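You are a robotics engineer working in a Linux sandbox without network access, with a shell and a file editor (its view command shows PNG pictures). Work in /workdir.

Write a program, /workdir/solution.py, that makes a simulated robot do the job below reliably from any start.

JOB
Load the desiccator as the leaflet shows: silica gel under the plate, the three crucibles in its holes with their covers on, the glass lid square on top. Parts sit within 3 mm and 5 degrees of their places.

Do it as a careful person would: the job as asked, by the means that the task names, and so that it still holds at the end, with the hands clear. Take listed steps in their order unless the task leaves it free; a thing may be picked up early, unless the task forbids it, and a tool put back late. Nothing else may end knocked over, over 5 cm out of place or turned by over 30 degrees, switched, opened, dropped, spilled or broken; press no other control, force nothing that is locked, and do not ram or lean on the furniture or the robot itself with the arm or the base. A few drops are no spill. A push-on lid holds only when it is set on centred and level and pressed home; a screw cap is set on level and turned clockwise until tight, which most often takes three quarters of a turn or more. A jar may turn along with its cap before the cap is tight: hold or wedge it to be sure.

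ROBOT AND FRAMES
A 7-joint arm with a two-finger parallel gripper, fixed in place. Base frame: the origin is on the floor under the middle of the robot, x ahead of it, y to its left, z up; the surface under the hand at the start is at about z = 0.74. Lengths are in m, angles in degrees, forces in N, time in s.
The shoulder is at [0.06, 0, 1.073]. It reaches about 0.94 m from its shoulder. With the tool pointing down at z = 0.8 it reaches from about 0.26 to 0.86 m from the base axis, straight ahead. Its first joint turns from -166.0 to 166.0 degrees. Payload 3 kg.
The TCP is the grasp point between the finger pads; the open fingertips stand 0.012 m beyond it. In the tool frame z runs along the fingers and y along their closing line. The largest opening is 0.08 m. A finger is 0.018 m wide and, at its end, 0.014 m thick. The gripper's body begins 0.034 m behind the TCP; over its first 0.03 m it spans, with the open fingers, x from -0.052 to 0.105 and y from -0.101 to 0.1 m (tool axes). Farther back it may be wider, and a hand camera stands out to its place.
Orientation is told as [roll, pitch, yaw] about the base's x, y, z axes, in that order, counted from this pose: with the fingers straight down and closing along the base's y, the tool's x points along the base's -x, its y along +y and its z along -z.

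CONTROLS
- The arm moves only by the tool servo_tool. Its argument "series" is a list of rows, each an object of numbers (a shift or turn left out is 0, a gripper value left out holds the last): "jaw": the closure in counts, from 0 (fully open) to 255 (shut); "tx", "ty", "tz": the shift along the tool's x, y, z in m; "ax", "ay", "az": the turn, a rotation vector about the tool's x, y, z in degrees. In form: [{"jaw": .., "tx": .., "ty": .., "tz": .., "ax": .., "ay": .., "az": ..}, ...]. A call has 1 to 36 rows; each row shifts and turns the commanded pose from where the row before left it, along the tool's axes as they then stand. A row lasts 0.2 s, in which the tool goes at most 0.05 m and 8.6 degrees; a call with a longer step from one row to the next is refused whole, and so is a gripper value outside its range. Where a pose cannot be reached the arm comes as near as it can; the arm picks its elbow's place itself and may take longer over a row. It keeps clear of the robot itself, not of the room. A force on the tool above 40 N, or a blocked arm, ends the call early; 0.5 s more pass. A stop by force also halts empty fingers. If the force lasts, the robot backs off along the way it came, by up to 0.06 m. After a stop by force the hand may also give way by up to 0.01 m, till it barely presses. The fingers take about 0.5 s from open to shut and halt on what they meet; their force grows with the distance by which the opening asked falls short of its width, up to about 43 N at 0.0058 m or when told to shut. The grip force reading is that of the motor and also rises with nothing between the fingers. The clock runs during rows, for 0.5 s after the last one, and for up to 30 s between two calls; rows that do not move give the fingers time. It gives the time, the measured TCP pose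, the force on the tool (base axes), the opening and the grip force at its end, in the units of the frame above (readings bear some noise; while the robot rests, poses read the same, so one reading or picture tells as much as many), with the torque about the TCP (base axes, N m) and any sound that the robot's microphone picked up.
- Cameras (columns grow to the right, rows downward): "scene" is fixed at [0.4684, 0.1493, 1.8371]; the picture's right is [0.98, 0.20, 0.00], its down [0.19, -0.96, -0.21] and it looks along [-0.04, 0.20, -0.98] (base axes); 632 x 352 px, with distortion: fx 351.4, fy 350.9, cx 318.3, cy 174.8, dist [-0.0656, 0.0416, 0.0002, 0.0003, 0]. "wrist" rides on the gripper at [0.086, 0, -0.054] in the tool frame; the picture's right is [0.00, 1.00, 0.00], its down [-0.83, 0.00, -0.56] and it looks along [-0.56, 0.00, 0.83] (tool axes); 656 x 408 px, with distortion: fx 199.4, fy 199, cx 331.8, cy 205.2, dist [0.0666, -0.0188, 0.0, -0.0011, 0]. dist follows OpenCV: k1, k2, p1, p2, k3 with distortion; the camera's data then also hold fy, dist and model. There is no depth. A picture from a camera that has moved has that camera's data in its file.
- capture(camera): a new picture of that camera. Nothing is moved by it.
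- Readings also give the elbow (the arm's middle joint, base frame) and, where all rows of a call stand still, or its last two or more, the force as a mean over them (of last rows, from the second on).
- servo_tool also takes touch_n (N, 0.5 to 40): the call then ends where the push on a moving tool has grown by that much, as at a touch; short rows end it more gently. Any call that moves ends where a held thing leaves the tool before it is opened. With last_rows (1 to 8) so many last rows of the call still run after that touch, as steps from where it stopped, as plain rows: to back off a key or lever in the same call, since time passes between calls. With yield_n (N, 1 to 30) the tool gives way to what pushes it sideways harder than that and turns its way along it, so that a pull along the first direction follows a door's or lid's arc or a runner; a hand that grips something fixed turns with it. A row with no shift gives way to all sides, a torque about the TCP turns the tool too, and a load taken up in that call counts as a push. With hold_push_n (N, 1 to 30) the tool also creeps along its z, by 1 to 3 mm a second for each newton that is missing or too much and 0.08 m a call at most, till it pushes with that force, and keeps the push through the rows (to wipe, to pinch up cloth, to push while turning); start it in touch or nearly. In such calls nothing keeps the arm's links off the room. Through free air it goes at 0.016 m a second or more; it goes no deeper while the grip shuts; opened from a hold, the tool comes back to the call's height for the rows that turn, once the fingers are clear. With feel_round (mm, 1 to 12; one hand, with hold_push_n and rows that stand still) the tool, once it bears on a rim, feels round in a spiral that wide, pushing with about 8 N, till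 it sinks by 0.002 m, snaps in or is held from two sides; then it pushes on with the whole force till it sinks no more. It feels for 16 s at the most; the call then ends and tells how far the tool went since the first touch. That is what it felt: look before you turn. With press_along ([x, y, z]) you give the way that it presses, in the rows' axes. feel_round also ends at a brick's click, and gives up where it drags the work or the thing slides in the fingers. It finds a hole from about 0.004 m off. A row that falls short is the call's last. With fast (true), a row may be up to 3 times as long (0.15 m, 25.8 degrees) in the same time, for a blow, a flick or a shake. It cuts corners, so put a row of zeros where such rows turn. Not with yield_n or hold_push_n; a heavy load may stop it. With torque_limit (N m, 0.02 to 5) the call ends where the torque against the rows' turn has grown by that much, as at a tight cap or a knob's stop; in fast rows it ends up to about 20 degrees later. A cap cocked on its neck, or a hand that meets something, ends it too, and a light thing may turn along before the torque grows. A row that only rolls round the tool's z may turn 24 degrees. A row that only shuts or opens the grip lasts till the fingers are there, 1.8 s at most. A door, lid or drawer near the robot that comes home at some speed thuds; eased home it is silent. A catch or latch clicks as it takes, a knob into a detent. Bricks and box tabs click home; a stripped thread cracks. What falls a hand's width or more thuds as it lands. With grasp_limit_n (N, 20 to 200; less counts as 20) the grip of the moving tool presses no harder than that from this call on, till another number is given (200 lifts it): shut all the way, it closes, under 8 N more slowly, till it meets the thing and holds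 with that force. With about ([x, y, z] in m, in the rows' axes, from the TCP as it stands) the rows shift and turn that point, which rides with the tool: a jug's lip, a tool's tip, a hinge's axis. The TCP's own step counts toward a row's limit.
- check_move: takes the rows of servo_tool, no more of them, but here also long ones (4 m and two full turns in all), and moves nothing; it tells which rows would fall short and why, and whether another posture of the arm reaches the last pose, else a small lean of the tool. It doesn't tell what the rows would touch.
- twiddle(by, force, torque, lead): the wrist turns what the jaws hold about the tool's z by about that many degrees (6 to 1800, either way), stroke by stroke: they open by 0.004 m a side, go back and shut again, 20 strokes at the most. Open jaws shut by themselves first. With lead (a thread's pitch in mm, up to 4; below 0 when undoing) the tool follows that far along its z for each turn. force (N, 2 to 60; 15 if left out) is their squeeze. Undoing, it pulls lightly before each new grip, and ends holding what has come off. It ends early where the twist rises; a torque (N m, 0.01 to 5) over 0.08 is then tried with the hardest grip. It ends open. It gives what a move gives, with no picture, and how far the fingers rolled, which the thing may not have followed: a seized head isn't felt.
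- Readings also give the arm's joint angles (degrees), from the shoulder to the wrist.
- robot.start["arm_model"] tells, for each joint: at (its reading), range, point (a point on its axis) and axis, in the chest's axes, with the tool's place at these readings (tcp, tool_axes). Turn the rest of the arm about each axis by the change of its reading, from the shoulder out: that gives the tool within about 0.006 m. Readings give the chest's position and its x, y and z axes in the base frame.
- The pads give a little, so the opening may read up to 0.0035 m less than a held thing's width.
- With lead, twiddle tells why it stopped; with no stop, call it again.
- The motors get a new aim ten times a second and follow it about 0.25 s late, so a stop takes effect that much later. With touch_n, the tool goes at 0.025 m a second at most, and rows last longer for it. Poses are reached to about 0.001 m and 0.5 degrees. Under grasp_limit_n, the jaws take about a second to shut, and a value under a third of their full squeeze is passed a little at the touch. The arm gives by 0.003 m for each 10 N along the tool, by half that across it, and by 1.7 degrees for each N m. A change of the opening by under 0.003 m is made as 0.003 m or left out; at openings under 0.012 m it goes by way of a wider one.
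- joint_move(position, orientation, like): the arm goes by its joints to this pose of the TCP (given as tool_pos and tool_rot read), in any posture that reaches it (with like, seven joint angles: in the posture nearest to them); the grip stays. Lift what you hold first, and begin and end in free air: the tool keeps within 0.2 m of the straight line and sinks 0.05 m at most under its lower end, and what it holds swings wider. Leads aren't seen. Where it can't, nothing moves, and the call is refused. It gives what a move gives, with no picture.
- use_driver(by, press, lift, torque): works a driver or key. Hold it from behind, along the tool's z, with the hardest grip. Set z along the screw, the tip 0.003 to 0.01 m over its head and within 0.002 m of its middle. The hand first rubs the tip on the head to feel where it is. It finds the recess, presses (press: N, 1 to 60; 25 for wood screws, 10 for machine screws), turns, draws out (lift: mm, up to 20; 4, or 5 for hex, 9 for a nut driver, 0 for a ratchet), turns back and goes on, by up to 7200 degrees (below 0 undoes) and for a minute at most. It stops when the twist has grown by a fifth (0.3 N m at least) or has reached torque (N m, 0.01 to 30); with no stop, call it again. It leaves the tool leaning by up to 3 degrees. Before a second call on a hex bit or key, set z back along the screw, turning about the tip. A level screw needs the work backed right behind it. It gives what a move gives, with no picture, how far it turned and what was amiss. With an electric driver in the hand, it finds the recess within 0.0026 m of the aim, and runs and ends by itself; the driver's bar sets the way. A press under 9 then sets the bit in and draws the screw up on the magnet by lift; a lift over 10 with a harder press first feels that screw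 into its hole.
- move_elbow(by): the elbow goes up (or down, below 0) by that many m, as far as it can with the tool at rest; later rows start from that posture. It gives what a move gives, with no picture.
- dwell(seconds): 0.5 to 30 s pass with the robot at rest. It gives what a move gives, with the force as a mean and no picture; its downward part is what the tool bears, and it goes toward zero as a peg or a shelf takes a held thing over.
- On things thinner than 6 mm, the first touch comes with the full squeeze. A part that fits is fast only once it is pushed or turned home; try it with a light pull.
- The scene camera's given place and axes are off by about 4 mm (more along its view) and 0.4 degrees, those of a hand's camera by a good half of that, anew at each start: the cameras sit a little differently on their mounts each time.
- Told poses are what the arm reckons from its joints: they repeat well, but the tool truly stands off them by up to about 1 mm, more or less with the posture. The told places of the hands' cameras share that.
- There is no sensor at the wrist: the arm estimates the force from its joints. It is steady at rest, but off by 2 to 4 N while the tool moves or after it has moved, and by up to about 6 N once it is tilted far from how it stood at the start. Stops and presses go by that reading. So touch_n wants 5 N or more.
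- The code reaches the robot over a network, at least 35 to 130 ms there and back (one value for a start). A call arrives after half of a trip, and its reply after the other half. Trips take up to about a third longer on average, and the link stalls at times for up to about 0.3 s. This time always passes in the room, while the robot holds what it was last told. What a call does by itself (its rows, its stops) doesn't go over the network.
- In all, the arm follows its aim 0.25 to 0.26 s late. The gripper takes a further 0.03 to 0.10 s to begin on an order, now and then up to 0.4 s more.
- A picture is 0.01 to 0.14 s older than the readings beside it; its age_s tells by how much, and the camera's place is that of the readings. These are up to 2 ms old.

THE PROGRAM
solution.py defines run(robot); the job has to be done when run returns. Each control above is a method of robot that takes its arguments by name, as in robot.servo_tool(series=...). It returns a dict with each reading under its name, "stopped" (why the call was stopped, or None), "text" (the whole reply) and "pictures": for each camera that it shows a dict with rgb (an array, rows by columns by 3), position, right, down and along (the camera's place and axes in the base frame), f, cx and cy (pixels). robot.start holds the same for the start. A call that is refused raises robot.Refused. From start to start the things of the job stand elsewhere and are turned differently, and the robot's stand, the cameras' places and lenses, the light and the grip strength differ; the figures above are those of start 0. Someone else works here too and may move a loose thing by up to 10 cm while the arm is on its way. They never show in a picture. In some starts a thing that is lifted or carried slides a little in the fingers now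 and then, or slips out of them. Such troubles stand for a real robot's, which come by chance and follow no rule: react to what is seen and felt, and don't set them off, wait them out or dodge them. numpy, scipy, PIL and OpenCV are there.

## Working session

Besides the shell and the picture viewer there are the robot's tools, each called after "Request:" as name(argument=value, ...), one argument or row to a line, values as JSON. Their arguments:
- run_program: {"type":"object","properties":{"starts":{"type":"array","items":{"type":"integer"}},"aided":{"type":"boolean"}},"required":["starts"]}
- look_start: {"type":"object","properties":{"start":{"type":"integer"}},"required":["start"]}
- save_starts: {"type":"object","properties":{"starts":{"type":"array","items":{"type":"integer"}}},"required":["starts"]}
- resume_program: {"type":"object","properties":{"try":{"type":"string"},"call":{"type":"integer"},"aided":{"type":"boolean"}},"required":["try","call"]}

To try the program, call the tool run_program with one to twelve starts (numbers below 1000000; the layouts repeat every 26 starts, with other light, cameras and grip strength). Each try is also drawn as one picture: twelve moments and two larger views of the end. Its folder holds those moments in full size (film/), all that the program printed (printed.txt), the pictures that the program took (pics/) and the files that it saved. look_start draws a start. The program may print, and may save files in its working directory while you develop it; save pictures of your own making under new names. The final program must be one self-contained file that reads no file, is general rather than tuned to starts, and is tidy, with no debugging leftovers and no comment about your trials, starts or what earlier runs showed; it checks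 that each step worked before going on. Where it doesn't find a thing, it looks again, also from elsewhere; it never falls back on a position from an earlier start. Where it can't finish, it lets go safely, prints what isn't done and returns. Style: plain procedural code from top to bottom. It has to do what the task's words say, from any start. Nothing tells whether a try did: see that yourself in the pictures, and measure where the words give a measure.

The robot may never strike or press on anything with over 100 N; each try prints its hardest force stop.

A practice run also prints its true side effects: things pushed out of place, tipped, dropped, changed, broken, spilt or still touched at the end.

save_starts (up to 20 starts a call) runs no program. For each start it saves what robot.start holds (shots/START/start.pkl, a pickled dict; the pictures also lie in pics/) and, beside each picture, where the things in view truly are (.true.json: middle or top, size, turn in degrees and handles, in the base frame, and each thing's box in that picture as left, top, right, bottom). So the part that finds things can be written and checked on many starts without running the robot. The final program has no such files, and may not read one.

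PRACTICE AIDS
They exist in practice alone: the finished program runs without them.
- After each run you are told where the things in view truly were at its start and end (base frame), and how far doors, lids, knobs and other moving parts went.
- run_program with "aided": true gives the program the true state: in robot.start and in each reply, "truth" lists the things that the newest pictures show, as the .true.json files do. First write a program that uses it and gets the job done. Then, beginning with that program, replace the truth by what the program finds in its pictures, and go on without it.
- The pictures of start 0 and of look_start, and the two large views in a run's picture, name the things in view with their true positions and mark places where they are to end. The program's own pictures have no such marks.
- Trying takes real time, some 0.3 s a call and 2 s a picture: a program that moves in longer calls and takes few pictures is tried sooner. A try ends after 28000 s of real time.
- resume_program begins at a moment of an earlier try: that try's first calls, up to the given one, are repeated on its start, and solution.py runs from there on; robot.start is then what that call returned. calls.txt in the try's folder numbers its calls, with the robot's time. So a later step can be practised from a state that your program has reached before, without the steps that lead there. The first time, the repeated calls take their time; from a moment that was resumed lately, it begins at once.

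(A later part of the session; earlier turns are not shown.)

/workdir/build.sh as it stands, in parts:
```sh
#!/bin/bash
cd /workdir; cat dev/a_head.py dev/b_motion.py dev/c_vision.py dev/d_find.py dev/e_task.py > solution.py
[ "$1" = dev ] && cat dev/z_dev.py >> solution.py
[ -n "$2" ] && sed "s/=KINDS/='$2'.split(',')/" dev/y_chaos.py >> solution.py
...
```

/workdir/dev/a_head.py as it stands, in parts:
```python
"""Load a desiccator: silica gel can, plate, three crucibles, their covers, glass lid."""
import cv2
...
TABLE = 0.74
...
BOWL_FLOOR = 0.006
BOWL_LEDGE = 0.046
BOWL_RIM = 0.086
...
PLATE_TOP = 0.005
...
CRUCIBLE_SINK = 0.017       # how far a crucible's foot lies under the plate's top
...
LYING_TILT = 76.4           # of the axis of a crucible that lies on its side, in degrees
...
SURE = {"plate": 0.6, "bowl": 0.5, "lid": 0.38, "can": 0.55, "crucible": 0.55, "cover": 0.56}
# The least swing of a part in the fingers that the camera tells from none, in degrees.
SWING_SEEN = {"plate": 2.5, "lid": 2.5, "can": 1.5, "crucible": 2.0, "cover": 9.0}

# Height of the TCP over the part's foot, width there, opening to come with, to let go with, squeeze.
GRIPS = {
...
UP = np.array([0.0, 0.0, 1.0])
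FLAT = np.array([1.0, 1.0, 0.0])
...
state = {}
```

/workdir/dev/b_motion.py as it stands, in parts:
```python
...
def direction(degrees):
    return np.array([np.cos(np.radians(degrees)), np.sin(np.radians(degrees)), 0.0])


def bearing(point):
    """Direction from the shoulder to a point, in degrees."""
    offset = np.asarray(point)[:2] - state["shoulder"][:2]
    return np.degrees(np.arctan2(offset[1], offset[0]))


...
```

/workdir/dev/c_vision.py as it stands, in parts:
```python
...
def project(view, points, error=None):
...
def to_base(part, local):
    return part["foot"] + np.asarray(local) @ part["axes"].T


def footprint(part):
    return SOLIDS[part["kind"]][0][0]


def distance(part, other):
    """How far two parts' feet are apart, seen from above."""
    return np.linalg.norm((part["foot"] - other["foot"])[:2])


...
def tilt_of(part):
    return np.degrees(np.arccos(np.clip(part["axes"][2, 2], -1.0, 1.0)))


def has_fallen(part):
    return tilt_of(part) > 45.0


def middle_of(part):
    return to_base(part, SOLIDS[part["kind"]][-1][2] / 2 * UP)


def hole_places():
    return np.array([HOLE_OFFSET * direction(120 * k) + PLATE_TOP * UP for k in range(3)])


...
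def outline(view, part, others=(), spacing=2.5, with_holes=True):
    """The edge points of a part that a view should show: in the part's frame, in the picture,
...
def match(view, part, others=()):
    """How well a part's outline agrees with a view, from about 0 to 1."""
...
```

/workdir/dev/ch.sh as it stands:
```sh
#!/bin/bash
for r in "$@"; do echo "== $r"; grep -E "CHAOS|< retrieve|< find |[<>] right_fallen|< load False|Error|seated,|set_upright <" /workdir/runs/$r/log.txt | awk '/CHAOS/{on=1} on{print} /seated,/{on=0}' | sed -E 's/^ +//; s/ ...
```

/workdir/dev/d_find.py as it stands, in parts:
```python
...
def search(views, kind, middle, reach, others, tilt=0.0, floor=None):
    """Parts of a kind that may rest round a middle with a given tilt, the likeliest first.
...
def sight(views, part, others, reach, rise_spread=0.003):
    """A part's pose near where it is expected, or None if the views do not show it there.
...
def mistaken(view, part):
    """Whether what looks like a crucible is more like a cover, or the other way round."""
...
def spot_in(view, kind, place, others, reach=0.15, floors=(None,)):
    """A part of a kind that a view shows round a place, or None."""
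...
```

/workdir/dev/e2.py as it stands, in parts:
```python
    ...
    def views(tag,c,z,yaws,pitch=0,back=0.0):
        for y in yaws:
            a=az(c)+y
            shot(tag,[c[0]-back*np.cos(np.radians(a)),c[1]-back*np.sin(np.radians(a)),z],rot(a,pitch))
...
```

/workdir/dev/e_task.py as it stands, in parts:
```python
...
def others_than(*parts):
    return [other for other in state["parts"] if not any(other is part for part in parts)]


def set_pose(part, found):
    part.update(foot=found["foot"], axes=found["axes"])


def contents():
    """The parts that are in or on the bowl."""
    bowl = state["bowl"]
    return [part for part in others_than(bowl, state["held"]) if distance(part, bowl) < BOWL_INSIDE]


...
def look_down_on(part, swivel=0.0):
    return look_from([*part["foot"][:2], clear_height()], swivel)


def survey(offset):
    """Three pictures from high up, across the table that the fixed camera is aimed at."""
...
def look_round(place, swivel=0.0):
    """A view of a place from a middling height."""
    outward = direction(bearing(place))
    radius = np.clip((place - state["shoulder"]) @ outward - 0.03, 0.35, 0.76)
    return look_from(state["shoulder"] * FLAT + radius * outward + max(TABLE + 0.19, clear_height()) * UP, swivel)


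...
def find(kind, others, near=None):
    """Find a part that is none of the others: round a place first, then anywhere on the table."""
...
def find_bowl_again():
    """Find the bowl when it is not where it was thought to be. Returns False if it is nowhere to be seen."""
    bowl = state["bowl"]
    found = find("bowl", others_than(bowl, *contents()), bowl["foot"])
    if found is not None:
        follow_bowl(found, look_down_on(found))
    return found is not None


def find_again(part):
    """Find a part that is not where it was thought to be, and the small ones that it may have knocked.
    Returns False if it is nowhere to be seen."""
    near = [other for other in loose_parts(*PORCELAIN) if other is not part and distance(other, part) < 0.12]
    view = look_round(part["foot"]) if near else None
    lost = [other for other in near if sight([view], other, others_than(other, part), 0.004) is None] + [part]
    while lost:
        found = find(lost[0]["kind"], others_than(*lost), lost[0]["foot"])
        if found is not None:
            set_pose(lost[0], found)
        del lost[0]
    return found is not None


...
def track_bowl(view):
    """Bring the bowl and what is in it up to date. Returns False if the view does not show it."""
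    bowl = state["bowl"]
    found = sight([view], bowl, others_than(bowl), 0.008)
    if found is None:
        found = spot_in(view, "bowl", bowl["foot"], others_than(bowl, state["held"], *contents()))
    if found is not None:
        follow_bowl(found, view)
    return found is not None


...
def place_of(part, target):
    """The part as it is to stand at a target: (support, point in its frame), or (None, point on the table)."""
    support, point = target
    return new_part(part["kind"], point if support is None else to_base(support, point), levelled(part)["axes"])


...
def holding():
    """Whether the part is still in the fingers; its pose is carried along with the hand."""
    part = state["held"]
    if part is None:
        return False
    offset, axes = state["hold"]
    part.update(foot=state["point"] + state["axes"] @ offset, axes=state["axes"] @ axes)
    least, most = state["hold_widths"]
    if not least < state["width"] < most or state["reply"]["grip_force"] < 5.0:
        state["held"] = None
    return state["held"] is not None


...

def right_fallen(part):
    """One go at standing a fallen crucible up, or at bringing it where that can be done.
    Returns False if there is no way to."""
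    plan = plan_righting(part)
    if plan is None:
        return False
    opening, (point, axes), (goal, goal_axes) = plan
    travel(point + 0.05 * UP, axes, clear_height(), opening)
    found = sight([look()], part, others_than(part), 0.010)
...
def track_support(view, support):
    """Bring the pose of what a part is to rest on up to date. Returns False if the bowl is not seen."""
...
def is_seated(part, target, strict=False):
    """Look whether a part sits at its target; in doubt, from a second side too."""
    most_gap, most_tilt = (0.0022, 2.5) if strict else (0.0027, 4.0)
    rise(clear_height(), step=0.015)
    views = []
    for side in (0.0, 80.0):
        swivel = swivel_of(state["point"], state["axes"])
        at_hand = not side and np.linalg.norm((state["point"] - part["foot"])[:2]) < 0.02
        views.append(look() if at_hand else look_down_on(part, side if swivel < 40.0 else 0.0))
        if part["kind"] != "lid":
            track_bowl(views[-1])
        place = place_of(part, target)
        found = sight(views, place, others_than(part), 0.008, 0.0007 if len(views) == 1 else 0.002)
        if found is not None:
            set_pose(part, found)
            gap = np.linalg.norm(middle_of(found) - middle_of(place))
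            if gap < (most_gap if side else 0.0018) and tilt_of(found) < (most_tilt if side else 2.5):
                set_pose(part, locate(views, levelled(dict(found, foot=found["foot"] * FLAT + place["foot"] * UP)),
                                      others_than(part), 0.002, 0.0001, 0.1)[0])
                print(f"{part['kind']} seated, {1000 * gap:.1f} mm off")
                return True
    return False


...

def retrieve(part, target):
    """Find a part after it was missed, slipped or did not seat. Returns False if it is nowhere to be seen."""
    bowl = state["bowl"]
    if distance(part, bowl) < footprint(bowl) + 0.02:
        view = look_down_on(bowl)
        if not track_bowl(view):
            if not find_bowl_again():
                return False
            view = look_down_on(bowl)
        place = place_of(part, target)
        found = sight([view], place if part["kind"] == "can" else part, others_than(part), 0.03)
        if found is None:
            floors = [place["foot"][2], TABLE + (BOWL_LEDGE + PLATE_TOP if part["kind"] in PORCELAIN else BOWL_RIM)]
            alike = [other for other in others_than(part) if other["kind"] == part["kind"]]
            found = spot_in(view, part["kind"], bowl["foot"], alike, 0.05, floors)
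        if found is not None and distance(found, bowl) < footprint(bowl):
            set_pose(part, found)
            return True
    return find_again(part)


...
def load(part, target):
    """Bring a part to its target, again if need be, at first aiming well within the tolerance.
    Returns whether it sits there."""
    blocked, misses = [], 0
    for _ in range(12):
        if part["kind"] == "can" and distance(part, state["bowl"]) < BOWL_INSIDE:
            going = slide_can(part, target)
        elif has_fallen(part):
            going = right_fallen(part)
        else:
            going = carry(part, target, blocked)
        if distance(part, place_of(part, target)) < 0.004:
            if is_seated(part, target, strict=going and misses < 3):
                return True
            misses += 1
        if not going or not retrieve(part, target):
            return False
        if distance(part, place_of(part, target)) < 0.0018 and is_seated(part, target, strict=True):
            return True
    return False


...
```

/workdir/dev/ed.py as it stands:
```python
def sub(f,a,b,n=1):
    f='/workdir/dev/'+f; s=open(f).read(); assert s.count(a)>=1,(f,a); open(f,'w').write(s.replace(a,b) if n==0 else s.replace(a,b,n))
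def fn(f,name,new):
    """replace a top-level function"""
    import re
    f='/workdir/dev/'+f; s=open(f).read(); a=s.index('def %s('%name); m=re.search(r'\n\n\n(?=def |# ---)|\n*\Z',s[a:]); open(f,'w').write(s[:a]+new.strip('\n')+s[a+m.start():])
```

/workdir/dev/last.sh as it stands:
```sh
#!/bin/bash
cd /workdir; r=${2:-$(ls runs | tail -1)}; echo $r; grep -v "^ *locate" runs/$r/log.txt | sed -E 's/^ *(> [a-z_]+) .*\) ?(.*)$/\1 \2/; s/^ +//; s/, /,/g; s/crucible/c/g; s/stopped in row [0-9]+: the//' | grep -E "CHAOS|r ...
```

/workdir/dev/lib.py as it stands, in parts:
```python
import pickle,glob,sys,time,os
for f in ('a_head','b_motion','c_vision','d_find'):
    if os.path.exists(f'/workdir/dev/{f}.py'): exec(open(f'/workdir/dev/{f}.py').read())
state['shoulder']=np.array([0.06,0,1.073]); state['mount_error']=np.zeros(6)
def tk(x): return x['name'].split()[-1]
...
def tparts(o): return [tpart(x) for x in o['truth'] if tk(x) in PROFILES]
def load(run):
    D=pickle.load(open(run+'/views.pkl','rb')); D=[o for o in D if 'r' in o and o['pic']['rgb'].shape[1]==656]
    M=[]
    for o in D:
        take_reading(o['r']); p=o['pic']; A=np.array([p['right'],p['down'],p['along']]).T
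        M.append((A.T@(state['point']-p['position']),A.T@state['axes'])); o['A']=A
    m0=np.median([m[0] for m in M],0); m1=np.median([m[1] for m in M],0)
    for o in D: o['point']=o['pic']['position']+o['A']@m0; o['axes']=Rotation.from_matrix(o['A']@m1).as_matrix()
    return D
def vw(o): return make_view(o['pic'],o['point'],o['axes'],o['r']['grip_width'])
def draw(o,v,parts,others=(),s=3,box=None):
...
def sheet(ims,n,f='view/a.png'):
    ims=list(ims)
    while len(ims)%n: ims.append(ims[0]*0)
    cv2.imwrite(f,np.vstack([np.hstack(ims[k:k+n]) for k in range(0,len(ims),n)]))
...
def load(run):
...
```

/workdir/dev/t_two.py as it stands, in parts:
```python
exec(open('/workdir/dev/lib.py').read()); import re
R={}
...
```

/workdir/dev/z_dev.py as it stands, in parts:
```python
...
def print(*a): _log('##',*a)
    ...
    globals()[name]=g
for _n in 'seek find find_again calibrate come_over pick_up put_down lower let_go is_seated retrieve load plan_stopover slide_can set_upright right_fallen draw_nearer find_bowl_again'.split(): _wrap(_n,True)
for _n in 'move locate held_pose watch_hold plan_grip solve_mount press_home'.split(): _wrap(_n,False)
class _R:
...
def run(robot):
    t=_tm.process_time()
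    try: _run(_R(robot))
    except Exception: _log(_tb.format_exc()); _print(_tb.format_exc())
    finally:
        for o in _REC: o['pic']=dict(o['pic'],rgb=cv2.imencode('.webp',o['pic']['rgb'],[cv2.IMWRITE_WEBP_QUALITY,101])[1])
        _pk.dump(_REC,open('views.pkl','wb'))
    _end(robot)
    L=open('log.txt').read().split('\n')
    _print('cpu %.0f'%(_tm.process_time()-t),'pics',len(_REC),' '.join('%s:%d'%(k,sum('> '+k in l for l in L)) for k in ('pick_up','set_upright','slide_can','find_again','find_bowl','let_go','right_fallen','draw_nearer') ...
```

View /workdir/view/a.png

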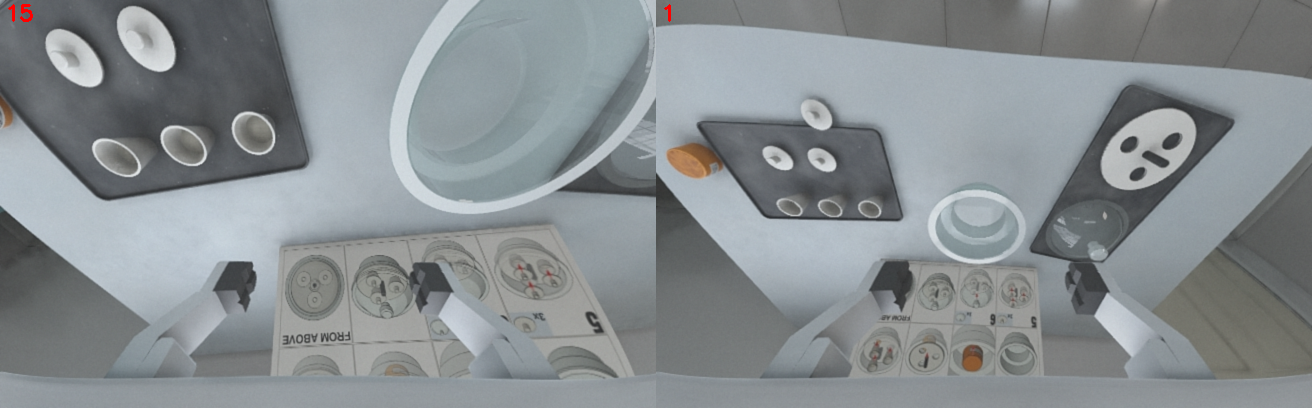

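```bash
cd /workdir; awk '/< find <crucible .448.5/{on=1} on' runs/030_start7/log.txt | grep -E "locate|is_seated|set_upright|retrieve|come_over" | sed -E 's/^ +//; s/, /,/g; s/crucible/c/g; s/\(V.*//' | grep -v "bowl\|plate" | cut -c1-90 | head -60
```

```text
< retrieve True t=370
> come_over <c [448.5,361.4,742.1] 0 err[-2,-1,2] t0> 0 0
locate (<c [447.9,360.0,742.2] 0 err[-2,-2,2] t0> 0.948)
locate (<c [448.0,360.0,742.0] 0 err[-2,-2,2] t0> 0.9523)
< come_over <c [447.9,360.0,742.2] 0 err[-2,-2,2] t0> t=373
locate (<c [447.4,359.1,742.3] 0 err[-3,-3,2] t0> 0.5763)
locate (<c [585.8,472.8,773.8] 0 err[1,1,0] t3> 0.8549)
locate (<c [583.8,473.8,774.5] 3 err[0,1,1] t3> 0.9202)
locate (<c [586.4,472.5,773.0] 0 err[1,1,-1] t3> 0.8192)
locate (<c [585.1,473.7,773.4] 2 err[1,1,-1] t3> 0.8861)
< is_seated False t=404
locate (<c [586.1,472.1,774.7] 0 err[1,0,1] t3> 0.9363)
locate (<c [584.3,472.5,775.0] 3 err[0,0,1] t3> 0.9498)
< retrieve True t=407
> come_over <c [586.1,472.1,774.7] 0 err[1,0,1] t3> -60 0
locate (<c [583.4,473.9,776.2] 0 err[-2,2,2] t3> 0.6355)
locate (<c [583.0,474.4,775.1] 3 err[-1,2,1] t3> 0.8891)
< come_over <c [583.0,474.4,775.1] 3 err[-1,2,1] t3> t=411
> set_upright <c [583.0,474.4,775.1] 3 err[-1,2,1] t3> -60 0 ()
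locate (<c [582.3,474.0,775.0] 3 err[-2,2,1] t3> 0.5504)
< set_upright None t=421
locate (<c [585.0,474.3,774.4] 0 err[0,1,0] t0> 0.9369)
locate (<c [585.0,474.1,774.4] 0 err[0,1,0] t0> 0.9393)
locate (<c [585.6,474.1,773.6] 0 err[1,1,0] t0> 0.922)
locate (<c [585.9,474.1,773.6] 0 err[1,1,0] t0> 0.92)
< is_seated False t=429
locate (<c [585.5,473.7,774.4] 0 err[1,1,0] t0> 0.9718)
locate (<c [585.4,473.1,774.7] 1 err[0,0,1] t0> 0.9707)
< retrieve True t=432
> come_over <c [585.5,473.7,774.4] 0 err[1,1,0] t0> -67.5 0
locate (<c [584.4,474.7,775.5] 0 err[-1,2,1] t0> 0.8647)
locate (<c [584.7,474.3,774.7] 1 err[0,1,1] t0> 0.8746)
< come_over <c [584.4,474.7,775.5] 0 err[-1,2,1] t0> t=437
> set_upright <c [584.4,474.7,775.5] 0 err[-1,2,1] t0> -67.5 0 ()
locate (<c [582.8,475.4,775.4] 0 err[-2,2,1] t0> 0.5125)
< set_upright None t=447
locate (<c [584.7,475.3,774.5] 0 err[0,1,0] t1> 0.9392)
locate (<c [584.8,474.9,774.4] 1 err[0,1,0] t1> 0.9381)
locate (<c [585.2,474.9,773.5] 0 err[0,1,-1] t1> 0.9217)
locate (<c [585.5,474.8,773.5] 0 err[0,1,-1] t1> 0.9256)
< is_seated False t=455
locate (<c [585.1,474.6,774.3] 0 err[0,1,0] t1> 0.9674)
locate (<c [584.8,473.7,774.8] 1 err[0,0,1] t1> 0.9634)
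< retrieve True t=458
> come_over <c [585.1,474.6,774.3] 0 err[0,1,0] t1> -67.5 0
locate (<c [584.1,475.9,775.0] 0 err[-1,2,1] t1> 0.9213)
locate (<c [583.9,475.6,775.0] 1 err[-1,2,1] t1> 0.9249)
< come_over <c [584.1,475.9,775.0] 0 err[-1,2,1] t1> t=463
> set_upright <c [584.1,475.9,775.0] 0 err[-1,2,1] t1> -67.5 0 ()
locate (<c [583.4,475.3,775.0] 0 err[-1,1,1] t1> 0.4619)
< set_upright None t=473
locate (<c [584.8,476.0,774.4] 0 err[0,1,0] t2> 0.9104)
locate (<c [584.3,474.9,774.4] 2 err[0,1,0] t2> 0.9312)
locate (<c [585.4,475.7,773.4] 0 err[0,1,-1] t2> 0.8917)
locate (<c [585.1,474.8,773.5] 1 err[0,0,-1] t2> 0.9076)
< is_seated False t=481
locate (<c [585.3,474.8,774.9] 0 err[0,0,1] t2> 0.9617)
locate (<c [584.9,473.5,774.7] 2 err[0,-1,1] t2> 0.9556)
< retrieve True t=484
> come_over <c [585.3,474.8,774.9] 0 err[0,0,1] t2> -67.5 0
```

```bash
cd /workdir; cat > dev/t_set.py <<'E'
exec(open('/workdir/dev/lib.py').read())
import collections
for run in sorted(glob.glob('/workdir/runs/0[23]*')):
    if not os.path.exists(run+'/views.pkl'): continue
    D=pickle.load(open(run+'/views.pkl','rb'))
    S=collections.defaultdict(list)
    for k,o in enumerate(D):
        for x in o.get('truth',[]):
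            if tk(x)=='crucible' and x['tilt']>12 and o['r']['grip_force']<5:
                b=[y for y in o['truth'] if tk(y)=='bowl']
                S[(tuple(np.round(np.array(x['centre'])*100).astype(int).tolist()),int(x['tilt']//5*5))].append(k)
    if S: print(run[-11:],' '.join('%s:%d@%d'%(k,len(v),v[0]) for k,v in S.items()).replace(', ',',')[:400])
print(x)
E
python3 dev/t_set.py; nproc
```

```text
023_start23 ((63,32,76),75):2@51
/025_start3 ((76,21,76),75):1@32 ((77,18,76),80):1@32 ((75,21,76),75):1@33 ((75,17,76),80):1@33
027_start23 ((63,32,76),75):5@0
/029_start3 ((75,21,76),75):42@0 ((75,17,76),80):10@0
/030_start0 ((61,40,76),75):38@31 ((59,39,76),75):64@69 ((77,38,76),75):1@69 ((77,36,76),75):63@70
030_start10 ((80,24,76),65):7@35 ((60,21,76),75):3@42 ((62,31,80),35):7@54
/030_start2 ((57,49,81),75):3@42
/030_start4 ((57,39,76),75):1@32 ((59,40,76),75):6@33
/030_start5 ((70,33,76),75):4@57 ((54,42,81),75):20@66
/030_start7 ((58,46,81),75):7@49 ((51,37,76),75):3@56 ((47,35,76),75):3@59
{'name': 'crucible tray', 'centre': [0.771, 0.24, 0.745], 'size': [0.29, 0.2, 0.01], 'yaw': -45.0, 'tilt': 0, 'foot_top_z': [0.74, 0.75]}
2
```

```bash
cd /workdir; cat > dev/t_p.py <<'E'
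exec(open('/workdir/dev/lib.py').read())
D=load('/workdir/runs/030_start7')
for k in list(range(26,len(D),4)):
    o=D[k]; T=tparts(o); P=[p for p in o['parts'] if p['kind']=='plate'][0]; tp=[p for p in T if p['kind']=='plate']; tb=[p for p in T if p['kind']=='bowl']
    if not tp: continue
    tp=tp[0]; yaw=lambda p:np.degrees(np.arctan2(p['axes'][1,0],p['axes'][0,0]))%120
    H=to_base(tp,hole_places()); B=to_base(P,hole_places())
    s=[np.round(1000*np.linalg.norm((H-c['foot'])[:,:2],axis=1).min(),1) for c in T if c['kind']=='crucible' and distance(c,tp)<0.07]
    print(k,np.round((P['foot']-tp['foot'])*1000,1),round(yaw(P),1),round(yaw(tp),1),tp['tilt'],np.array(s))
E
python3 dev/t_p.py
```

```text
26 [0.4 0.4 0.1] 62.4 63.0 0 []
30 [-280.9   91.9  -80.8] 62.4 39.0 0 []
34 [-0.3  0.  -0.1] 38.6 39.0 0 []
38 [-0.3  0.  -0.1] 38.6 39.0 0 []
42 [-0.4 -0.4 -0.6] 38.6 39.0 0 [0.6]
46 [-0.5 -0.2 -0.6] 38.6 39.0 0 [0.6]
50 [-0.5 -0.2 -0.6] 38.6 39.0 0 [14.   0.6]
54 [-0.7 -0.9 -0.6] 38.6 39.0 0 [14.   0.6]
58 [-1.2 -0.9 -0.6] 38.6 39.0 0 [0.6]
62 [-1.2 -0.9 -0.6] 38.6 39.0 0 [0.6]
66 [ 0.6  0.1 -0.2] 38.8 39.0 0 [3.5 0.6]
70 [-2.2  0.6 -0.2] 38.8 39.0 0 [0.6 0.6]
74 [-2.1 -0.2 -0.2] 38.8 38.0 0 [1.  0.7]
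78 [-1.6 -0.8 -0.2] 38.8 38.0 0 [0.6 0.3]
82 [-1.4 -1.1 -0.2] 38.8 38.0 0 [0.4 0.3]
86 [-1.2 -1.2 -0.2] 38.8 38.0 0 [0.4 0.3]
90 [-1.2 -1.  -0.2] 38.8 38.0 0 [0.4 0.3]
94 [-1.  -1.3 -0.2] 38.8 38.0 0 [0.4 0.3]
```

```bash
cd /workdir; for s in 0 4 5 10; do echo "== $s"; awk '/CHAOS/{on=1} on' runs/030_start$s/log.txt | grep -E "CHAOS|^ *pic|< seek|< retr|> right_f|< right_f|< load|seated," | sed -E 's/^ +//; s/, /,/g; s/crucible/c/g; s/ call.*//; s/ t=.*//; s/\.[0-9]([],])/\1/g; s/right_fallen/rf/' | tr '\n' ' ' | sed -E 's/(pic [0-9]+ )+(pic [0-9]+ )/\2/g' | cut -c1-1500; echo; done
```

```text
== 0
CHAOS c 1 7 pic 33 < seek <c [600,407,753] 76 err[9,-7,3] t77> < retrieve True > rf <c [600,407,753] 76 err[9,-7,3] t77> pic 34 < rf True pic 36 < seek <c [611,416,749] 76 err[19,2,0] t77> < retrieve True > rf <c [611,416,749] 76 err[19,2,0] t77> pic 37 < rf True pic 39 < seek <c [601,409,755] 76 err[10,-6,5] t77> < retrieve True > rf <c [601,409,755] 76 err[10,-6,5] t77> pic 40 < rf True pic 42 < seek <c [598,405,752] 76 err[6,-10,2] t77> < retrieve True > rf <c [598,405,752] 76 err[6,-10,2] t77> pic 43 < rf True pic 45 < seek <c [592,400,755] 76 err[1,-14,5] t77> < retrieve True > rf <c [592,400,755] 76 err[1,-14,5] t77> pic 46 < rf True pic 48 < seek <c [591,398,752] 76 err[0,-16,2] t77> < retrieve True > rf <c [591,398,752] 76 err[0,-16,2] t77> pic 49 < rf True pic 51 < seek <c [593,401,754] 76 err[2,-14,4] t77> < retrieve True > rf <c [593,401,754] 76 err[2,-14,4] t77> pic 52 < rf True pic 54 < seek <c [595,400,749] 76 err[3,-14,-1] t77> < retrieve True > rf <c [595,400,749] 76 err[3,-14,-1] t77> pic 55 < rf True pic 57 < seek <c [592,398,752] 76 err[0,-16,2] t77> < retrieve True > rf <c [592,398,752] 76 err[0,-16,2] t77> pic 58 < rf True pic 60 < seek <c [579,385,750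] 76 err[-12,-29,0] t77> < retrieve True > rf <c [579,385,750] 76 err[-12,-29,0] t77> pic 61 < rf True pic 63 < seek <c [574,380,749] 76 err[-17,-35,-1] t77> < retrieve True > rf <c [574,380,749] 76 err[-17,-35,-1] t77> pic 64 < rf True pic 66 < seek <c [592,399,753] 76 err[0,-15,3] t77> < retrieve True < lo

== 4
CHAOS c 1 7 pic 34 < seek <c [561,368,753] 76 err[-16,-51,3] t77> < retrieve True > rf <c [561,368,753] 76 err[-16,-51,3] t77> < rf False < load False pic 36 CHAOS c 5 10 pic 38 < retrieve True > rf <c [445,416,803] 78 err[-142,59,48] t0> < rf False < load False 

== 5
CHAOS c 5 8 pic 48 < seek None pic 49 < seek <c [576,518,749] 75 err[12,54,-92] t0> < retrieve True > rf <c [576,518,749] 75 err[12,54,-92] t0> pic 50 < rf True pic 51 < seek None pic 52 < seek None pic 53 < seek None pic 54 < seek <c [778,348,752] 74 err[22,6,-6] t0> < retrieve True > rf <c [778,348,752] 74 err[22,6,-6] t0> < rf False < load False pic 56 CHAOS c 3 10 pic 59 < seek <c [688,347,755] 78 err[0,1,1] t77> < retrieve True > rf <c [688,347,755] 78 err[0,1,1] t77> pic 60 < rf True pic 61 < seek <c [658,472,742] 0 err[-2,-1,3] t0> < retrieve True pic 66 ## c seated,0.8 mm off < load True > rf <c [778,348,752] 74 err[-29,57,-6] t0> pic 67 < rf True pic 69 < seek None pic 70 < seek <c [845,501,756] 76 err[64,239,-3] t0> < retrieve True > rf <c [845,501,756] 76 err[64,239,-3] t0> < rf False < load False pic 72 CHAOS c 3 14 pic 75 < seek <c [705,325,743] 0 err[0,1,-1] t0> < retrieve True pic 82 < retrieve True pic 87 ## c seated,1.1 mm off < load True > rf <c [845,501,756] 76 err[320,96,-46] t77> < rf False < load False > rf <c [845,501,756] 76 err[320,96,-46] t77> < rf False < load False 

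== 10
CHAOS c 4 13 pic 37 < seek <c [858,171,759] 78 err[24,0,0] t0> < retrieve True > rf <c [858,171,759] 78 err[24,0,0] t0> pic 38 < rf True pic 40 < seek <c [792,218,752] 71 err[2,0,-1] t69> < retrieve True > rf <c [792,218,752] 71 err[2,0,-1] t69> pic 41 < rf True pic 43 < seek <c [620,222,752] 78 err[0,-1,2] t77> < retrieve True > rf <c [620,222,752] 78 err[0,-1,2] t77> pic 44 < rf True pic 46 < seek <c [603,193,742] 0 err[-1,-1,2] t0> < retrieve True pic 51 ## c seated,0.4 mm off < load True pic 53 CHAOS c 13 15 pic 57 < retrieve True pic 60 < seek <c [663,387,755] 74 err[31,27,-33] t0> < retrieve True > rf <c [663,387,755] 74 err[31,27,-33] t0> < rf False < load False 
```

```bash
cd /workdir; cat > dev/t_sh.py <<'E'
exec(open('/workdir/dev/lib.py').read())
ims=[]
for a in sys.argv[1:]:
    run,ks=a.split(':'); D=load('/workdir/runs/'+run)
    for k in map(int,ks.split(',')):
        o=D[k]; state['mount_error']=o['cal']; v=vw(o); T=[x for x in o['truth'] if tk(x)=='crucible']
        x=max(T,key=lambda x:x['tilt']) if T else None
        if x is None or x['tilt']<10: x=([y for y in o['truth'] if tk(y)=='bowl'] or T)[0]
        im=o['pic']['rgb'][...,::-1]; c=np.clip(project(v,np.array(x['centre'])),0,[655,407]).astype(int); h=75
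        im=cv2.resize(np.pad(im,((h,h),(h,h),(0,0)))[c[1]:c[1]+2*h,c[0]:c[0]+2*h],None,fx=2,fy=2,interpolation=cv2.INTER_CUBIC).copy()
        cv2.putText(im,'%s:%d t%d'%(run[9:],k,x['tilt']),(3,14),0,0.5,(0,0,255),1); ims.append(im)
sheet(ims,4)
E
python3 dev/t_sh.py 030_start0:32,33,34,37 030_start4:33,34,38 030_start5:47,48,66 030_start10:37,58
```

```text
(no output)
```

View /workdir/view/a.png

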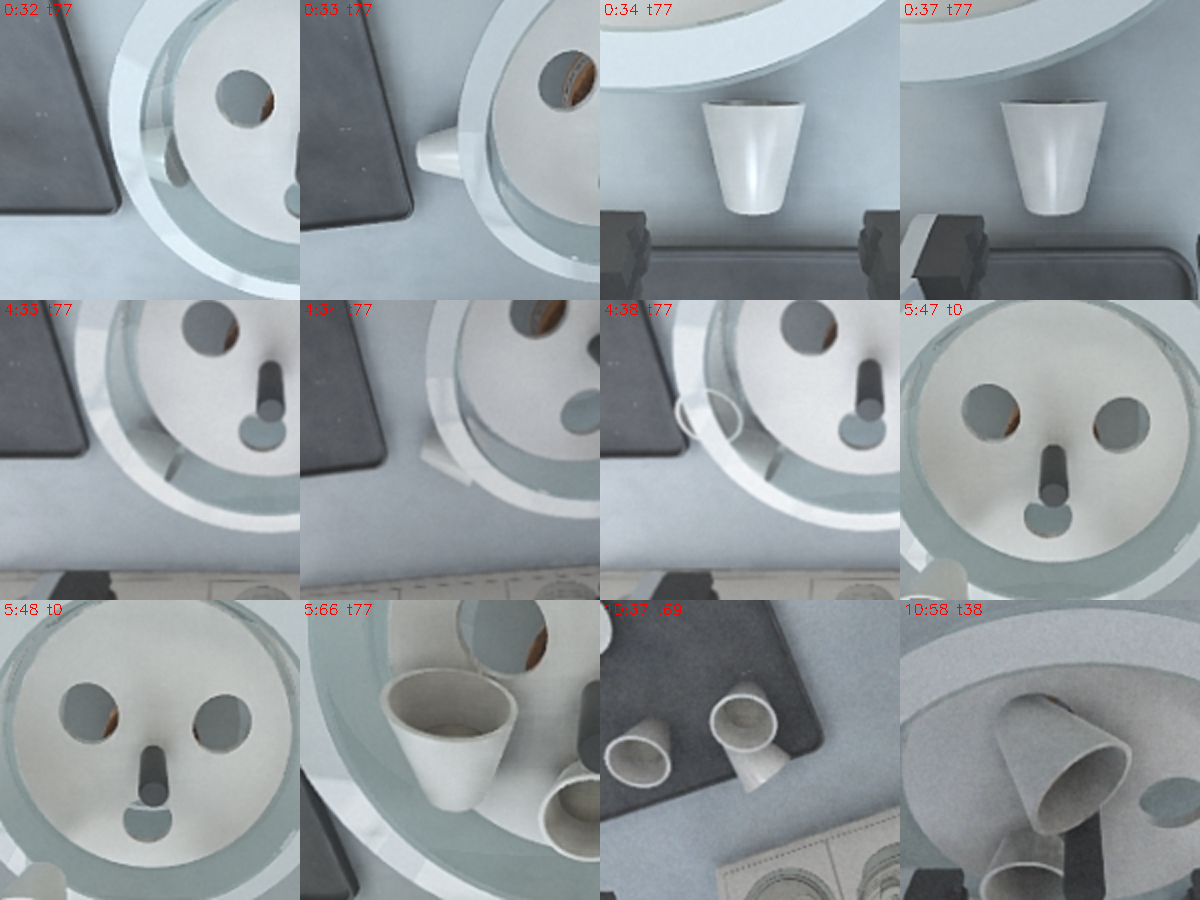

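```bash
cd /workdir; cp -r dev dev_bak2; cat > /tmp/p.py <<'E'
exec(open('/workdir/dev/ed.py').read())
sub('c_vision','''    return tilt_of(part) > 45.0''','''    return part["kind"] == "crucible" and tilt_of(part) > 22.0''')
fn('d_find','spot_in','''def spot_in(view, kind, place, others, stances=((0.0, None),), reach=0.15):
    """The parts of a kind that a view seems to show round a place, the likeliest first.
    A stance is a tilt and the height of a floor."""
    seen = []
    for tilt, floor in stances:
        rivals = [other for other in others if floor is None or other["kind"] == kind]
        for candidate in search([view], kind, place, reach, rivals, tilt, floor):
            found = sight([view], candidate, others, 0.004)
            if found is not None and not mistaken(view, found):
                seen.append(dict(found, score=match(view, found, others)))
        if any(found["score"] > PLAIN for found in seen):
            break
    return sorted(seen, key=lambda found: np.linalg.norm((found["foot"] - place) * FLAT) - found["score"])
''')
sub('a_head','''# The least swing''','''PLAIN = 0.8                 # from this match on, a part in an unusual stance needs no second look
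# The least swing''')
E
cat dev/ed.py; python3 /tmp/p.py
cat > dev/t_odd.py <<'E'
exec(open('/workdir/dev/lib.py').read())
from multiprocessing import Pool
PT=TABLE+BOWL_LEDGE+PLATE_TOP
INB=[(0,PT-CRUCIBLE_SINK),(0,PT),(0,TABLE+BOWL_RIM),(LYING_TILT,PT),(30,PT-0.013),(50,PT-0.007)]
TAB=[(0,None),(LYING_TILT,None)]
PLAIN=2
def job(a):
    run,ks=a.split(':'); D=load('/workdir/runs/'+run); out=[]
    for k in map(int,ks.split(',')):
        o=D[k]; state['mount_error']=o['cal']; v=vw(o); T=[x for x in o['truth'] if tk(x)=='crucible']
        ok=lambda p:p['kind']!='crucible' or (not has_fallen(p) and p['foot'][2]<0.78 and any(x['tilt']<10 and np.linalg.norm(middle_of(p)-x['centre'])<0.006 for x in T))
        oth=[p for p in o['parts'] if ok(p)]; b=[p for p in oth if p['kind']=='bowl'][0]
        odd=[x for x in T if not any(p['kind']=='crucible' and np.linalg.norm(middle_of(p)-x['centre'])<0.006 for p in oth)]
        t=time.time(); place=o['point']*FLAT+TABLE*UP
        R=spot_in(v,'crucible',place,oth,TAB)[:3]
        Q=spot_in(v,'crucible',b['foot'],oth,INB,0.08)[:3] if np.linalg.norm((place-b['foot'])[:2])<0.08 else []
        def f(p):
            x=min(odd,key=lambda x:np.linalg.norm(middle_of(p)-x['centre']),default=None); e=1000*np.linalg.norm(middle_of(p)-x['centre']) if x else 999
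            return '%.2f/t%d/e%d%s'%(p['score'],tilt_of(p),e,'*' if e<6 else '')
        out.append('%s:%d odd%s T %s | B %s %.0fs'%(run[9:],k,[(x['tilt'],int(1000*np.linalg.norm((x['centre']-b['foot'])[:2])),int(1000*x['centre'][2])) for x in odd],' '.join(map(f,R)),' '.join(map(f,Q)),time.time()-t))
    return '\n'.join(out).replace(', ',',')
with Pool(2) as P:
    for r in P.imap(job,sys.argv[1:]): print(r)
E
export OMP_NUM_THREADS=1 OPENBLAS_NUM_THREADS=1; time python3 dev/t_odd.py 030_start0:32,33,34,37,70,71,72 030_start4:33,34,38 030_start5:47,48,50,51,66,68 030_start10:37,38,40,57,58,59 030_start2:15,42,43 030_start7:49,50,56,59 023_start23:51,52
```

```text
def sub(f,a,b,n=1):
    f='/workdir/dev/'+f; s=open(f).read(); assert s.count(a)>=1,(f,a); open(f,'w').write(s.replace(a,b) if n==0 else s.replace(a,b,n))
def fn(f,name,new):
    """replace a top-level function"""
    import re
    f='/workdir/dev/'+f; s=open(f).read(); a=s.index('def %s('%name); m=re.search(r'\n\n\n(?=def |# ---)|\n*\Z',s[a:]); open(f,'w').write(s[:a]+new.strip('\n')+s[a+m.start():])Traceback (most recent call last):
  File "/tmp/p.py", line 2, in <module>
    sub('c_vision','''    return tilt_of(part) > 45.0''','''    return part["kind"] == "crucible" and tilt_of(part) > 22.0''')
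    ~~~^^^^^^^^^^^^^^^^^^^^^^^^^^^^^^^^^^^^^^^^^^^^^^^^^^^^^^^^^^^^^^^^^^^^^^^^^^^^^^^^^^^^^^^^^^^^^^^^^^^^^^^^^^^^^^^^^^^^^^^
  File "<string>", line 2, in sub
FileNotFoundError: [Errno 2] No such file or directory: '/workdir/dev/c_vision'
multiprocessing.pool.RemoteTraceback: 
"""
Traceback (most recent call last):
  File "/workdir/dev/t_odd.py", line 15, in job
    R=spot_in(v,'crucible',place,oth,TAB)[:3]
      ~~~~~~~^^^^^^^^^^^^^^^^^^^^^^^^^^^^
  File "<string>", line 108, in spot_in
  File "<string>", line 47, in search
TypeError: '>' not supported between instances of 'list' and 'float'
"""

The above exception was the direct cause of the following exception:

Traceback (most recent call last):
  File "/workdir/dev/t_odd.py", line 23, in <module>
    for r in P.imap(job,sys.argv[1:]): print(r)
             ~~~~~~^^^^^^^^^^^^^^^^^^
TypeError: '>' not supported between instances of 'list' and 'float'

real	0m1.433s
user	0m2.045s
sys	0m0.203s
```

```bash
cd /workdir; sed -i "s/'c_vision'/'c_vision.py'/; s/'d_find'/'d_find.py'/; s/'a_head'/'a_head.py'/" /tmp/p.py; python3 /tmp/p.py
export OMP_NUM_THREADS=1 OPENBLAS_NUM_THREADS=1; echo 030_start0:32,33,34,37,70,71,72 030_start4:33,34,38 030_start5:47,48,50,51,66,68 030_start10:37,38,40,57,58,59 030_start2:15,42,43 030_start7:49,50,56,59 023_start23:51,52 > dev/odd.txt; time python3 dev/t_odd.py $(cat dev/odd.txt)
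```

```text
0:32 odd[(77,104,755)] T  | B 0.59/t52/e63 7s
0:33 odd[(77,104,755)] T 0.97/t74/e7 0.64/t75/e31 | B  2s
0:34 odd[(77,104,755)] T 0.92/t81/e2* 0.57/t73/e108 | B  2s
0:37 odd[(77,104,755)] T 0.94/t80/e1* 0.57/t76/e88 | B  3s
0:70 odd[(77,96,755),(77,268,755)] T  | B 0.64/t52/e112 0.56/t52/e62 7s
0:71 odd[(77,96,755),(77,268,755)] T 0.78/t70/e33 0.70/t70/e28 | B  6s
0:72 odd[(77,96,755),(77,268,755)] T 0.78/t70/e32 0.70/t70/e29 | B  6s
4:33 odd[(77,116,755)] T  | B 0.63/t52/e102 0.56/t49/e90 7s
4:34 odd[(77,117,755)] T 0.64/t75/e53 0.56/t76/e89 | B  2s
4:38 odd[(77,117,755),(0,105,760)] T  | B 0.65/t52/e101 0.56/t78/e161 7s
5:47 odd[(0,79,846)] T  | B 0.81/t0/e2* 0.64/t53/e73 7s
5:48 odd[(0,80,846)] T  | B 0.84/t0/e3* 7s
5:50 odd[(0,80,846)] T  | B  2s
5:51 odd[(0,80,846)] T  | B  2s
5:66 odd[(77,52,807)] T  | B 0.88/t77/e1* 0.65/t51/e158 0.57/t31/e105 7s
5:68 odd[(77,52,807)] T  | B  2s
10:37 odd[(69,216,761)] T 0.77/t73/e4* | B  2s
10:38 odd[(69,216,761)] T 0.96/t64/e74 0.73/t73/e148 0.64/t72/e220 | B  2s
10:40 odd[(69,216,761)] T 0.83/t70/e2* 0.58/t82/e28 | B  2s
10:57 odd[(38,34,803)] T  | B 0.79/t26/e14 0.70/t42/e15 0.56/t0/e12 7s
10:58 odd[(38,34,803)] T  | B 0.80/t38/e2* 0.57/t78/e2* 7s
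10:59 odd[(38,34,803)] T 0.80/t72/e108 0.76/t73/e102 | B 0.70/t44/e14 0.69/t24/e11 0.57/t48/e97 7s
2:15 odd[(0,355,764)] T  | B  2s
2:42 odd[(77,41,807),(0,355,764)] T  | B 0.78/t76/e1* 7s
2:43 odd[(77,41,807),(0,355,764)] T  | B 0.71/t76/e1* 6s
7:49 odd[(77,38,807)] T  | B 0.91/t77/e2* 0.56/t63/e162 7s
7:50 odd[(77,38,807)] T  | B 0.66/t79/e1* 6s
7:56 odd[(77,141,755)] T 0.91/t77/e0* | B  2s
7:59 odd[(77,189,755)] T 0.89/t77/e1* | B  2s
23:51 odd[(77,97,755)] T  | B  2s
23:52 odd[(77,97,755)] T 0.75/t77/e2* | B  2s
real	1m19.452s
user	2m25.925s
sys	0m0.353s
```

```bash
cd /workdir; cat > /tmp/p.py <<'E'
exec(open('/workdir/dev/ed.py').read())
sub('a_head.py','''PLAIN = 0.8                 # from this match on, a part in an unusual stance needs no second look
''','')
sub('a_head.py','''# Height of the TCP over''','''# How a part may come to rest in or on the bowl: its tilt, and the height of its lowest edge over the table.
STANCES = {
    "can": [(0.0, BOWL_FLOOR), (0.0, BOWL_RIM)],
    "plate": [(0.0, BOWL_LEDGE), (0.0, BOWL_RIM)],
    "crucible": [(0.0, 0.034), (0.0, 0.051), (0.0, BOWL_RIM), (LYING_TILT, 0.051), (30.0, 0.038), (48.0, 0.044)],
    "cover": [(0.0, 0.068), (0.0, 0.051), (0.0, 0.080)],
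    "lid": [(0.0, BOWL_RIM)],
}

# Height of the TCP over''')
fn('d_find.py','spot_in','''def clarity(view, part, others):
    """A part's match with a view, less where much of it is hidden."""
    share = len(outline(view, part, others)[0]) / max(len(outline(view, part)[0]), 1)
    return match(view, part, others) * min(1.0, share / 0.65)


def spot_in(view, kind, place, others, reach=0.15, tilt=0.0, floor=None):
    """The parts of a kind that a view seems to show round a place, the likeliest first."""
    rivals = [other for other in others if floor is None or other["kind"] == kind]
    for candidate in search([view], kind, place, reach, rivals, tilt, floor):
        found = sight([view], candidate, others, 0.004)
        if found is not None and not mistaken(view, found):
            yield found


def borne_out(sightings, views, others):
    """Of the sightings (view, part), the one that another of the views bears out best, fitted to both, or None."""
    best, least = None, 0.0
    for view, seen in sightings:
        for pair in [(view, second) for second in views if second is not view]:
            found = sight(pair, seen, others, 0.005)
            scores = [0.0] if found is None else [clarity(one, found, others) for one in pair]
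            if min(scores) > max(SURE[seen["kind"]], least):
                best, least = found, min(scores)
    return best
''')
fn('e_task.py','seek','''def hunt(kind, place, others):
    """Look for a part round a place, from up to four sides and first from that which faces away from the bowl.
    Unless it simply stands on the table, two views must agree on it. Returns it or None."""
    bowl = state["bowl"]
    away = (place - bowl["foot"]) * FLAT
    stances = [(place, 0.15, LYING_TILT, None)] if kind == "crucible" else []
    if np.linalg.norm(away) < 0.16:
        stances += [(bowl["foot"], 0.08, tilt, TABLE + height) for tilt, height in STANCES.get(kind, ())]
    views, sightings = [], []
    for swivel in sorted((0.0, 90.0, -90.0, 180.0), key=lambda side: direction(bearing(place) + side) @ away):
        view = look_round(place, swivel)
        views.append(view)
        found = next(spot_in(view, kind, place, others), None)
        if found is not None and clarity(view, found, others) > SURE[kind] + 0.1:
            return found
        sightings += [] if found is None else [(view, found)]
        for middle, *stance in stances:
            sightings += [(view, seen) for seen in spot_in(view, kind, middle, others, *stance)]
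        found = borne_out(sightings, views, others)
        if found is not None:
            return found
    return None
''')
fn('e_task.py','find','''def find(kind, others):
    """Find a part that is none of the others, anywhere on the table. Returns it or None."""
    for offset, swivel in ((None, 0.0), (15.0, 50.0), (-15.0, -50.0), (45.0, 0.0), (-45.0, 0.0)):
        if offset is not None:
            survey(offset)
        for candidate in search(state["survey"], kind, state["middle"], 0.6, others):
            for found in spot_in(look_round(candidate["foot"], swivel), kind, candidate["foot"], others):
                return found
        if kind == "crucible" and offset == 15.0:
            fallen = search(state["survey"], kind, state["middle"], 0.6, others, LYING_TILT)
            for place in [part["foot"] for part in fallen + [state["bowl"]]]:
                found = hunt(kind, place, others)
                if found is not None:
                    return found
    return None
''')
sub('e_task.py','''    found = find("bowl", others_than(bowl, *contents()), bowl["foot"])
''','''    others = others_than(bowl, *contents())
    found = hunt("bowl", bowl["foot"], others) or find("bowl", others)
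''')
sub('e_task.py','''    while lost:
        found = find(lost[0]["kind"], others_than(*lost), lost[0]["foot"])
''','''    while lost:
        kind, others = lost[0]["kind"], others_than(*lost)
        found = hunt(kind, lost[0]["foot"], others) or find(kind, others)
''')
sub('e_task.py','''        found = spot_in(view, "bowl", bowl["foot"], others_than(bowl, state["held"], *contents()))
''','''        found = next(spot_in(view, "bowl", bowl["foot"], others_than(bowl, state["held"], *contents())), None)
''')
fn('e_task.py','retrieve','''def retrieve(part, target):
    """Find a part after it was missed, slipped or did not seat. Returns False if it is nowhere to be seen."""
    bowl = state["bowl"]
    if distance(part, bowl) < footprint(bowl) + 0.02:
        view = look_down_on(bowl)
        if not track_bowl(view):
            if not find_bowl_again():
                return False
            view = look_down_on(bowl)
        found = sight([view], place_of(part, target) if part["kind"] == "can" else part, others_than(part), 0.03)
        if found is not None and distance(found, bowl) < footprint(bowl) and not has_fallen(found):
            set_pose(part, found)
            return True
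    return find_again(part)
''')
sub('e_task.py','''        if part["kind"] != "lid":
            track_bowl(views[-1])
''','''        if part["kind"] != "lid":
            track_support(views[-1], state["plate" if part["kind"] == "crucible" else "bowl"])
''')
sub('e_task.py','for _ in range(12):\n        if part["kind"] == "can" and','for _ in range(16):\n        if part["kind"] == "can" and')
sub('z_dev.py',"'seek find ","'hunt find ")
sub('z_dev.py',"'move locate ","'borne_out move locate ")
sub('z_dev.py',"'find_again','find_bowl'","'find_again','hunt','find_bowl'")
E
python3 /tmp/p.py; ./build.sh dev crucible; sed -i 's/< find /< hunt|< find /' dev/last.sh dev/ch.sh
cat > dev/t_bo.py <<'E'
exec(open('/workdir/dev/lib.py').read())
from multiprocessing import Pool
def job(a):
    run,ks=a.split(':'); D=load('/workdir/runs/'+run); V=[]; S=[]; ks=list(map(int,ks.split(',')))
    o=D[ks[0]]; state['mount_error']=o['cal']; T=[x for k in ks for x in D[k]['truth'] if tk(x)=='crucible']
    ok=lambda p:p['kind']!='crucible' or (not has_fallen(p) and p['foot'][2]<0.78 and any(x['tilt']<10 and np.linalg.norm(middle_of(p)-x['centre'])<0.006 for x in T))
    oth=[p for p in o['parts'] if ok(p)]; b=[p for p in oth if p['kind']=='bowl'][0]
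    odd=[x for x in T if not any(p['kind']=='crucible' and np.linalg.norm(middle_of(p)-x['centre'])<0.006 for p in oth)]
    place=o['point']*FLAT+TABLE*UP; st=[(place,.15,0,None),(place,.15,LYING_TILT,None)]+[(b['foot'],.08,t,TABLE+h) for t,h in STANCES['crucible']]
    for k in ks:
        v=vw(D[k]); V.append(v)
        for m,*s in st: S+=[(v,p) for p in spot_in(v,'crucible',m,oth,*s)]
    R=[]
    for v,p in S:
        for w in V:
            if w is not v:
                f=sight((v,w),p,oth,0.005)
                if f is not None:
                    x=min(odd,key=lambda x:np.linalg.norm(middle_of(f)-x['centre']),default=None); e=1000*np.linalg.norm(middle_of(f)-x['centre']) if x else 999
                    R.append((min(clarity(u,f,oth) for u in (v,w)),tilt_of(f),e))
    return a[9:]+' '+' '.join('%.2f/t%d/e%d'%r for r in sorted(R)[::-1][:7])
with Pool(2) as P:
    for r in P.imap(job,sys.argv[1:]): print(r)
E
export OMP_NUM_THREADS=1 OPENBLAS_NUM_THREADS=1; time python3 dev/t_bo.py 030_start0:32,33,34 030_start0:70,71,72 030_start4:33,34 030_start5:47,48,49,50 030_start5:66,68 030_start10:37,38,40 030_start10:57,58,59,60 030_start2:42,43 030_start7:49,50 023_start23:51,52
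```

```text
1625 solution.py
0:32,33,34 0.53/t81/e2 0.29/t80/e2
0:70,71,72 0.78/t70/e33 0.78/t70/e33 0.70/t70/e28 0.69/t70/e29 0.54/t53/e112 0.51/t53/e112 0.36/t70/e31
4:33,34 
5:47,48,49,50 0.83/t0/e1 0.82/t0/e1 0.78/t0/e2 0.77/t0/e1 0.76/t0/e2 0.45/t0/e1 0.37/t0/e4
5:66,68 
10:37,38,40 0.76/t69/e1 0.76/t69/e1 0.76/t69/e1 0.75/t69/e1
10:57,58,59,60 0.83/t27/e15 0.73/t28/e14 0.67/t29/e16 0.61/t43/e15 0.60/t22/e11 0.60/t40/e16 0.60/t35/e14
2:42,43 0.69/t76/e1 0.69/t76/e1
7:49,50 0.73/t77/e2 0.73/t77/e2
23:51,52 
real	1m54.285s
user	3m32.955s
sys	0m0.504s
```

```bash
cd /workdir; cat > dev/t_sh2.py <<'E'
exec(open('/workdir/dev/lib.py').read())
ims=[]
for run,ks,st in (('030_start0',(71,72),[(LYING_TILT,None)]),('030_start10',(57,58,59,60),[(30,TABLE+.038)])):
    D=load('/workdir/runs/'+run)
    for k in ks:
        o=D[k]; state['mount_error']=o['cal']; v=vw(o); T=[x for x in o['truth'] if tk(x)=='crucible']
        ok=lambda p:p['kind']!='crucible' or (not has_fallen(p) and p['foot'][2]<0.78 and any(x['tilt']<10 and np.linalg.norm(middle_of(p)-x['centre'])<0.006 for x in T))
        oth=[p for p in o['parts'] if ok(p)]; b=[p for p in oth if p['kind']=='bowl'][0]
        t,f=st[0]
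        R=list(spot_in(v,'crucible',b['foot'] if f else o['point']*FLAT+TABLE*UP,oth,.08 if f else .15,t,f))
        print(k,np.round(o['point'],3),[(np.round(middle_of(p),3).tolist(),int(tilt_of(p))) for p in R],[(x['centre'],x['tilt']) for x in T])
        if R: ims.append(draw(o,v,R[:2],oth,s=4,box=400))
sheet(ims,3)
E
python3 dev/t_sh2.py
```

```text
71 [0.559 0.421 0.944] [([0.616, 0.399, 0.759], 70), ([0.577, 0.36, 0.76], 70)] [([0.586, 0.387, 0.755], 77), ([0.768, 0.361, 0.755], 77), ([0.757, 0.243, 0.764], 0)]
72 [0.558 0.421 0.945] [([0.615, 0.399, 0.761], 70), ([0.576, 0.36, 0.76], 70)] [([0.586, 0.387, 0.755], 77), ([0.768, 0.361, 0.755], 77), ([0.757, 0.243, 0.764], 0)]
57 [0.614 0.349 0.945] [([0.61, 0.327, 0.804], 26)] [([0.617, 0.314, 0.803], 38), ([0.816, 0.167, 0.764], 0), ([0.644, 0.375, 0.794], 0)]
58 [0.609 0.318 0.866] [([0.618, 0.312, 0.804], 38)] [([0.617, 0.314, 0.803], 38), ([0.816, 0.167, 0.764], 0), ([0.644, 0.375, 0.794], 0)]
59 [0.615 0.349 0.887] [([0.615, 0.323, 0.797], 24)] [([0.617, 0.314, 0.803], 38), ([0.816, 0.167, 0.764], 0), ([0.644, 0.375, 0.794], 0)]
60 [0.583 0.303 0.931] [([0.612, 0.326, 0.799], 31)] [([0.617, 0.314, 0.803], 38), ([0.816, 0.167, 0.764], 0), ([0.644, 0.375, 0.794], 0)]
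```

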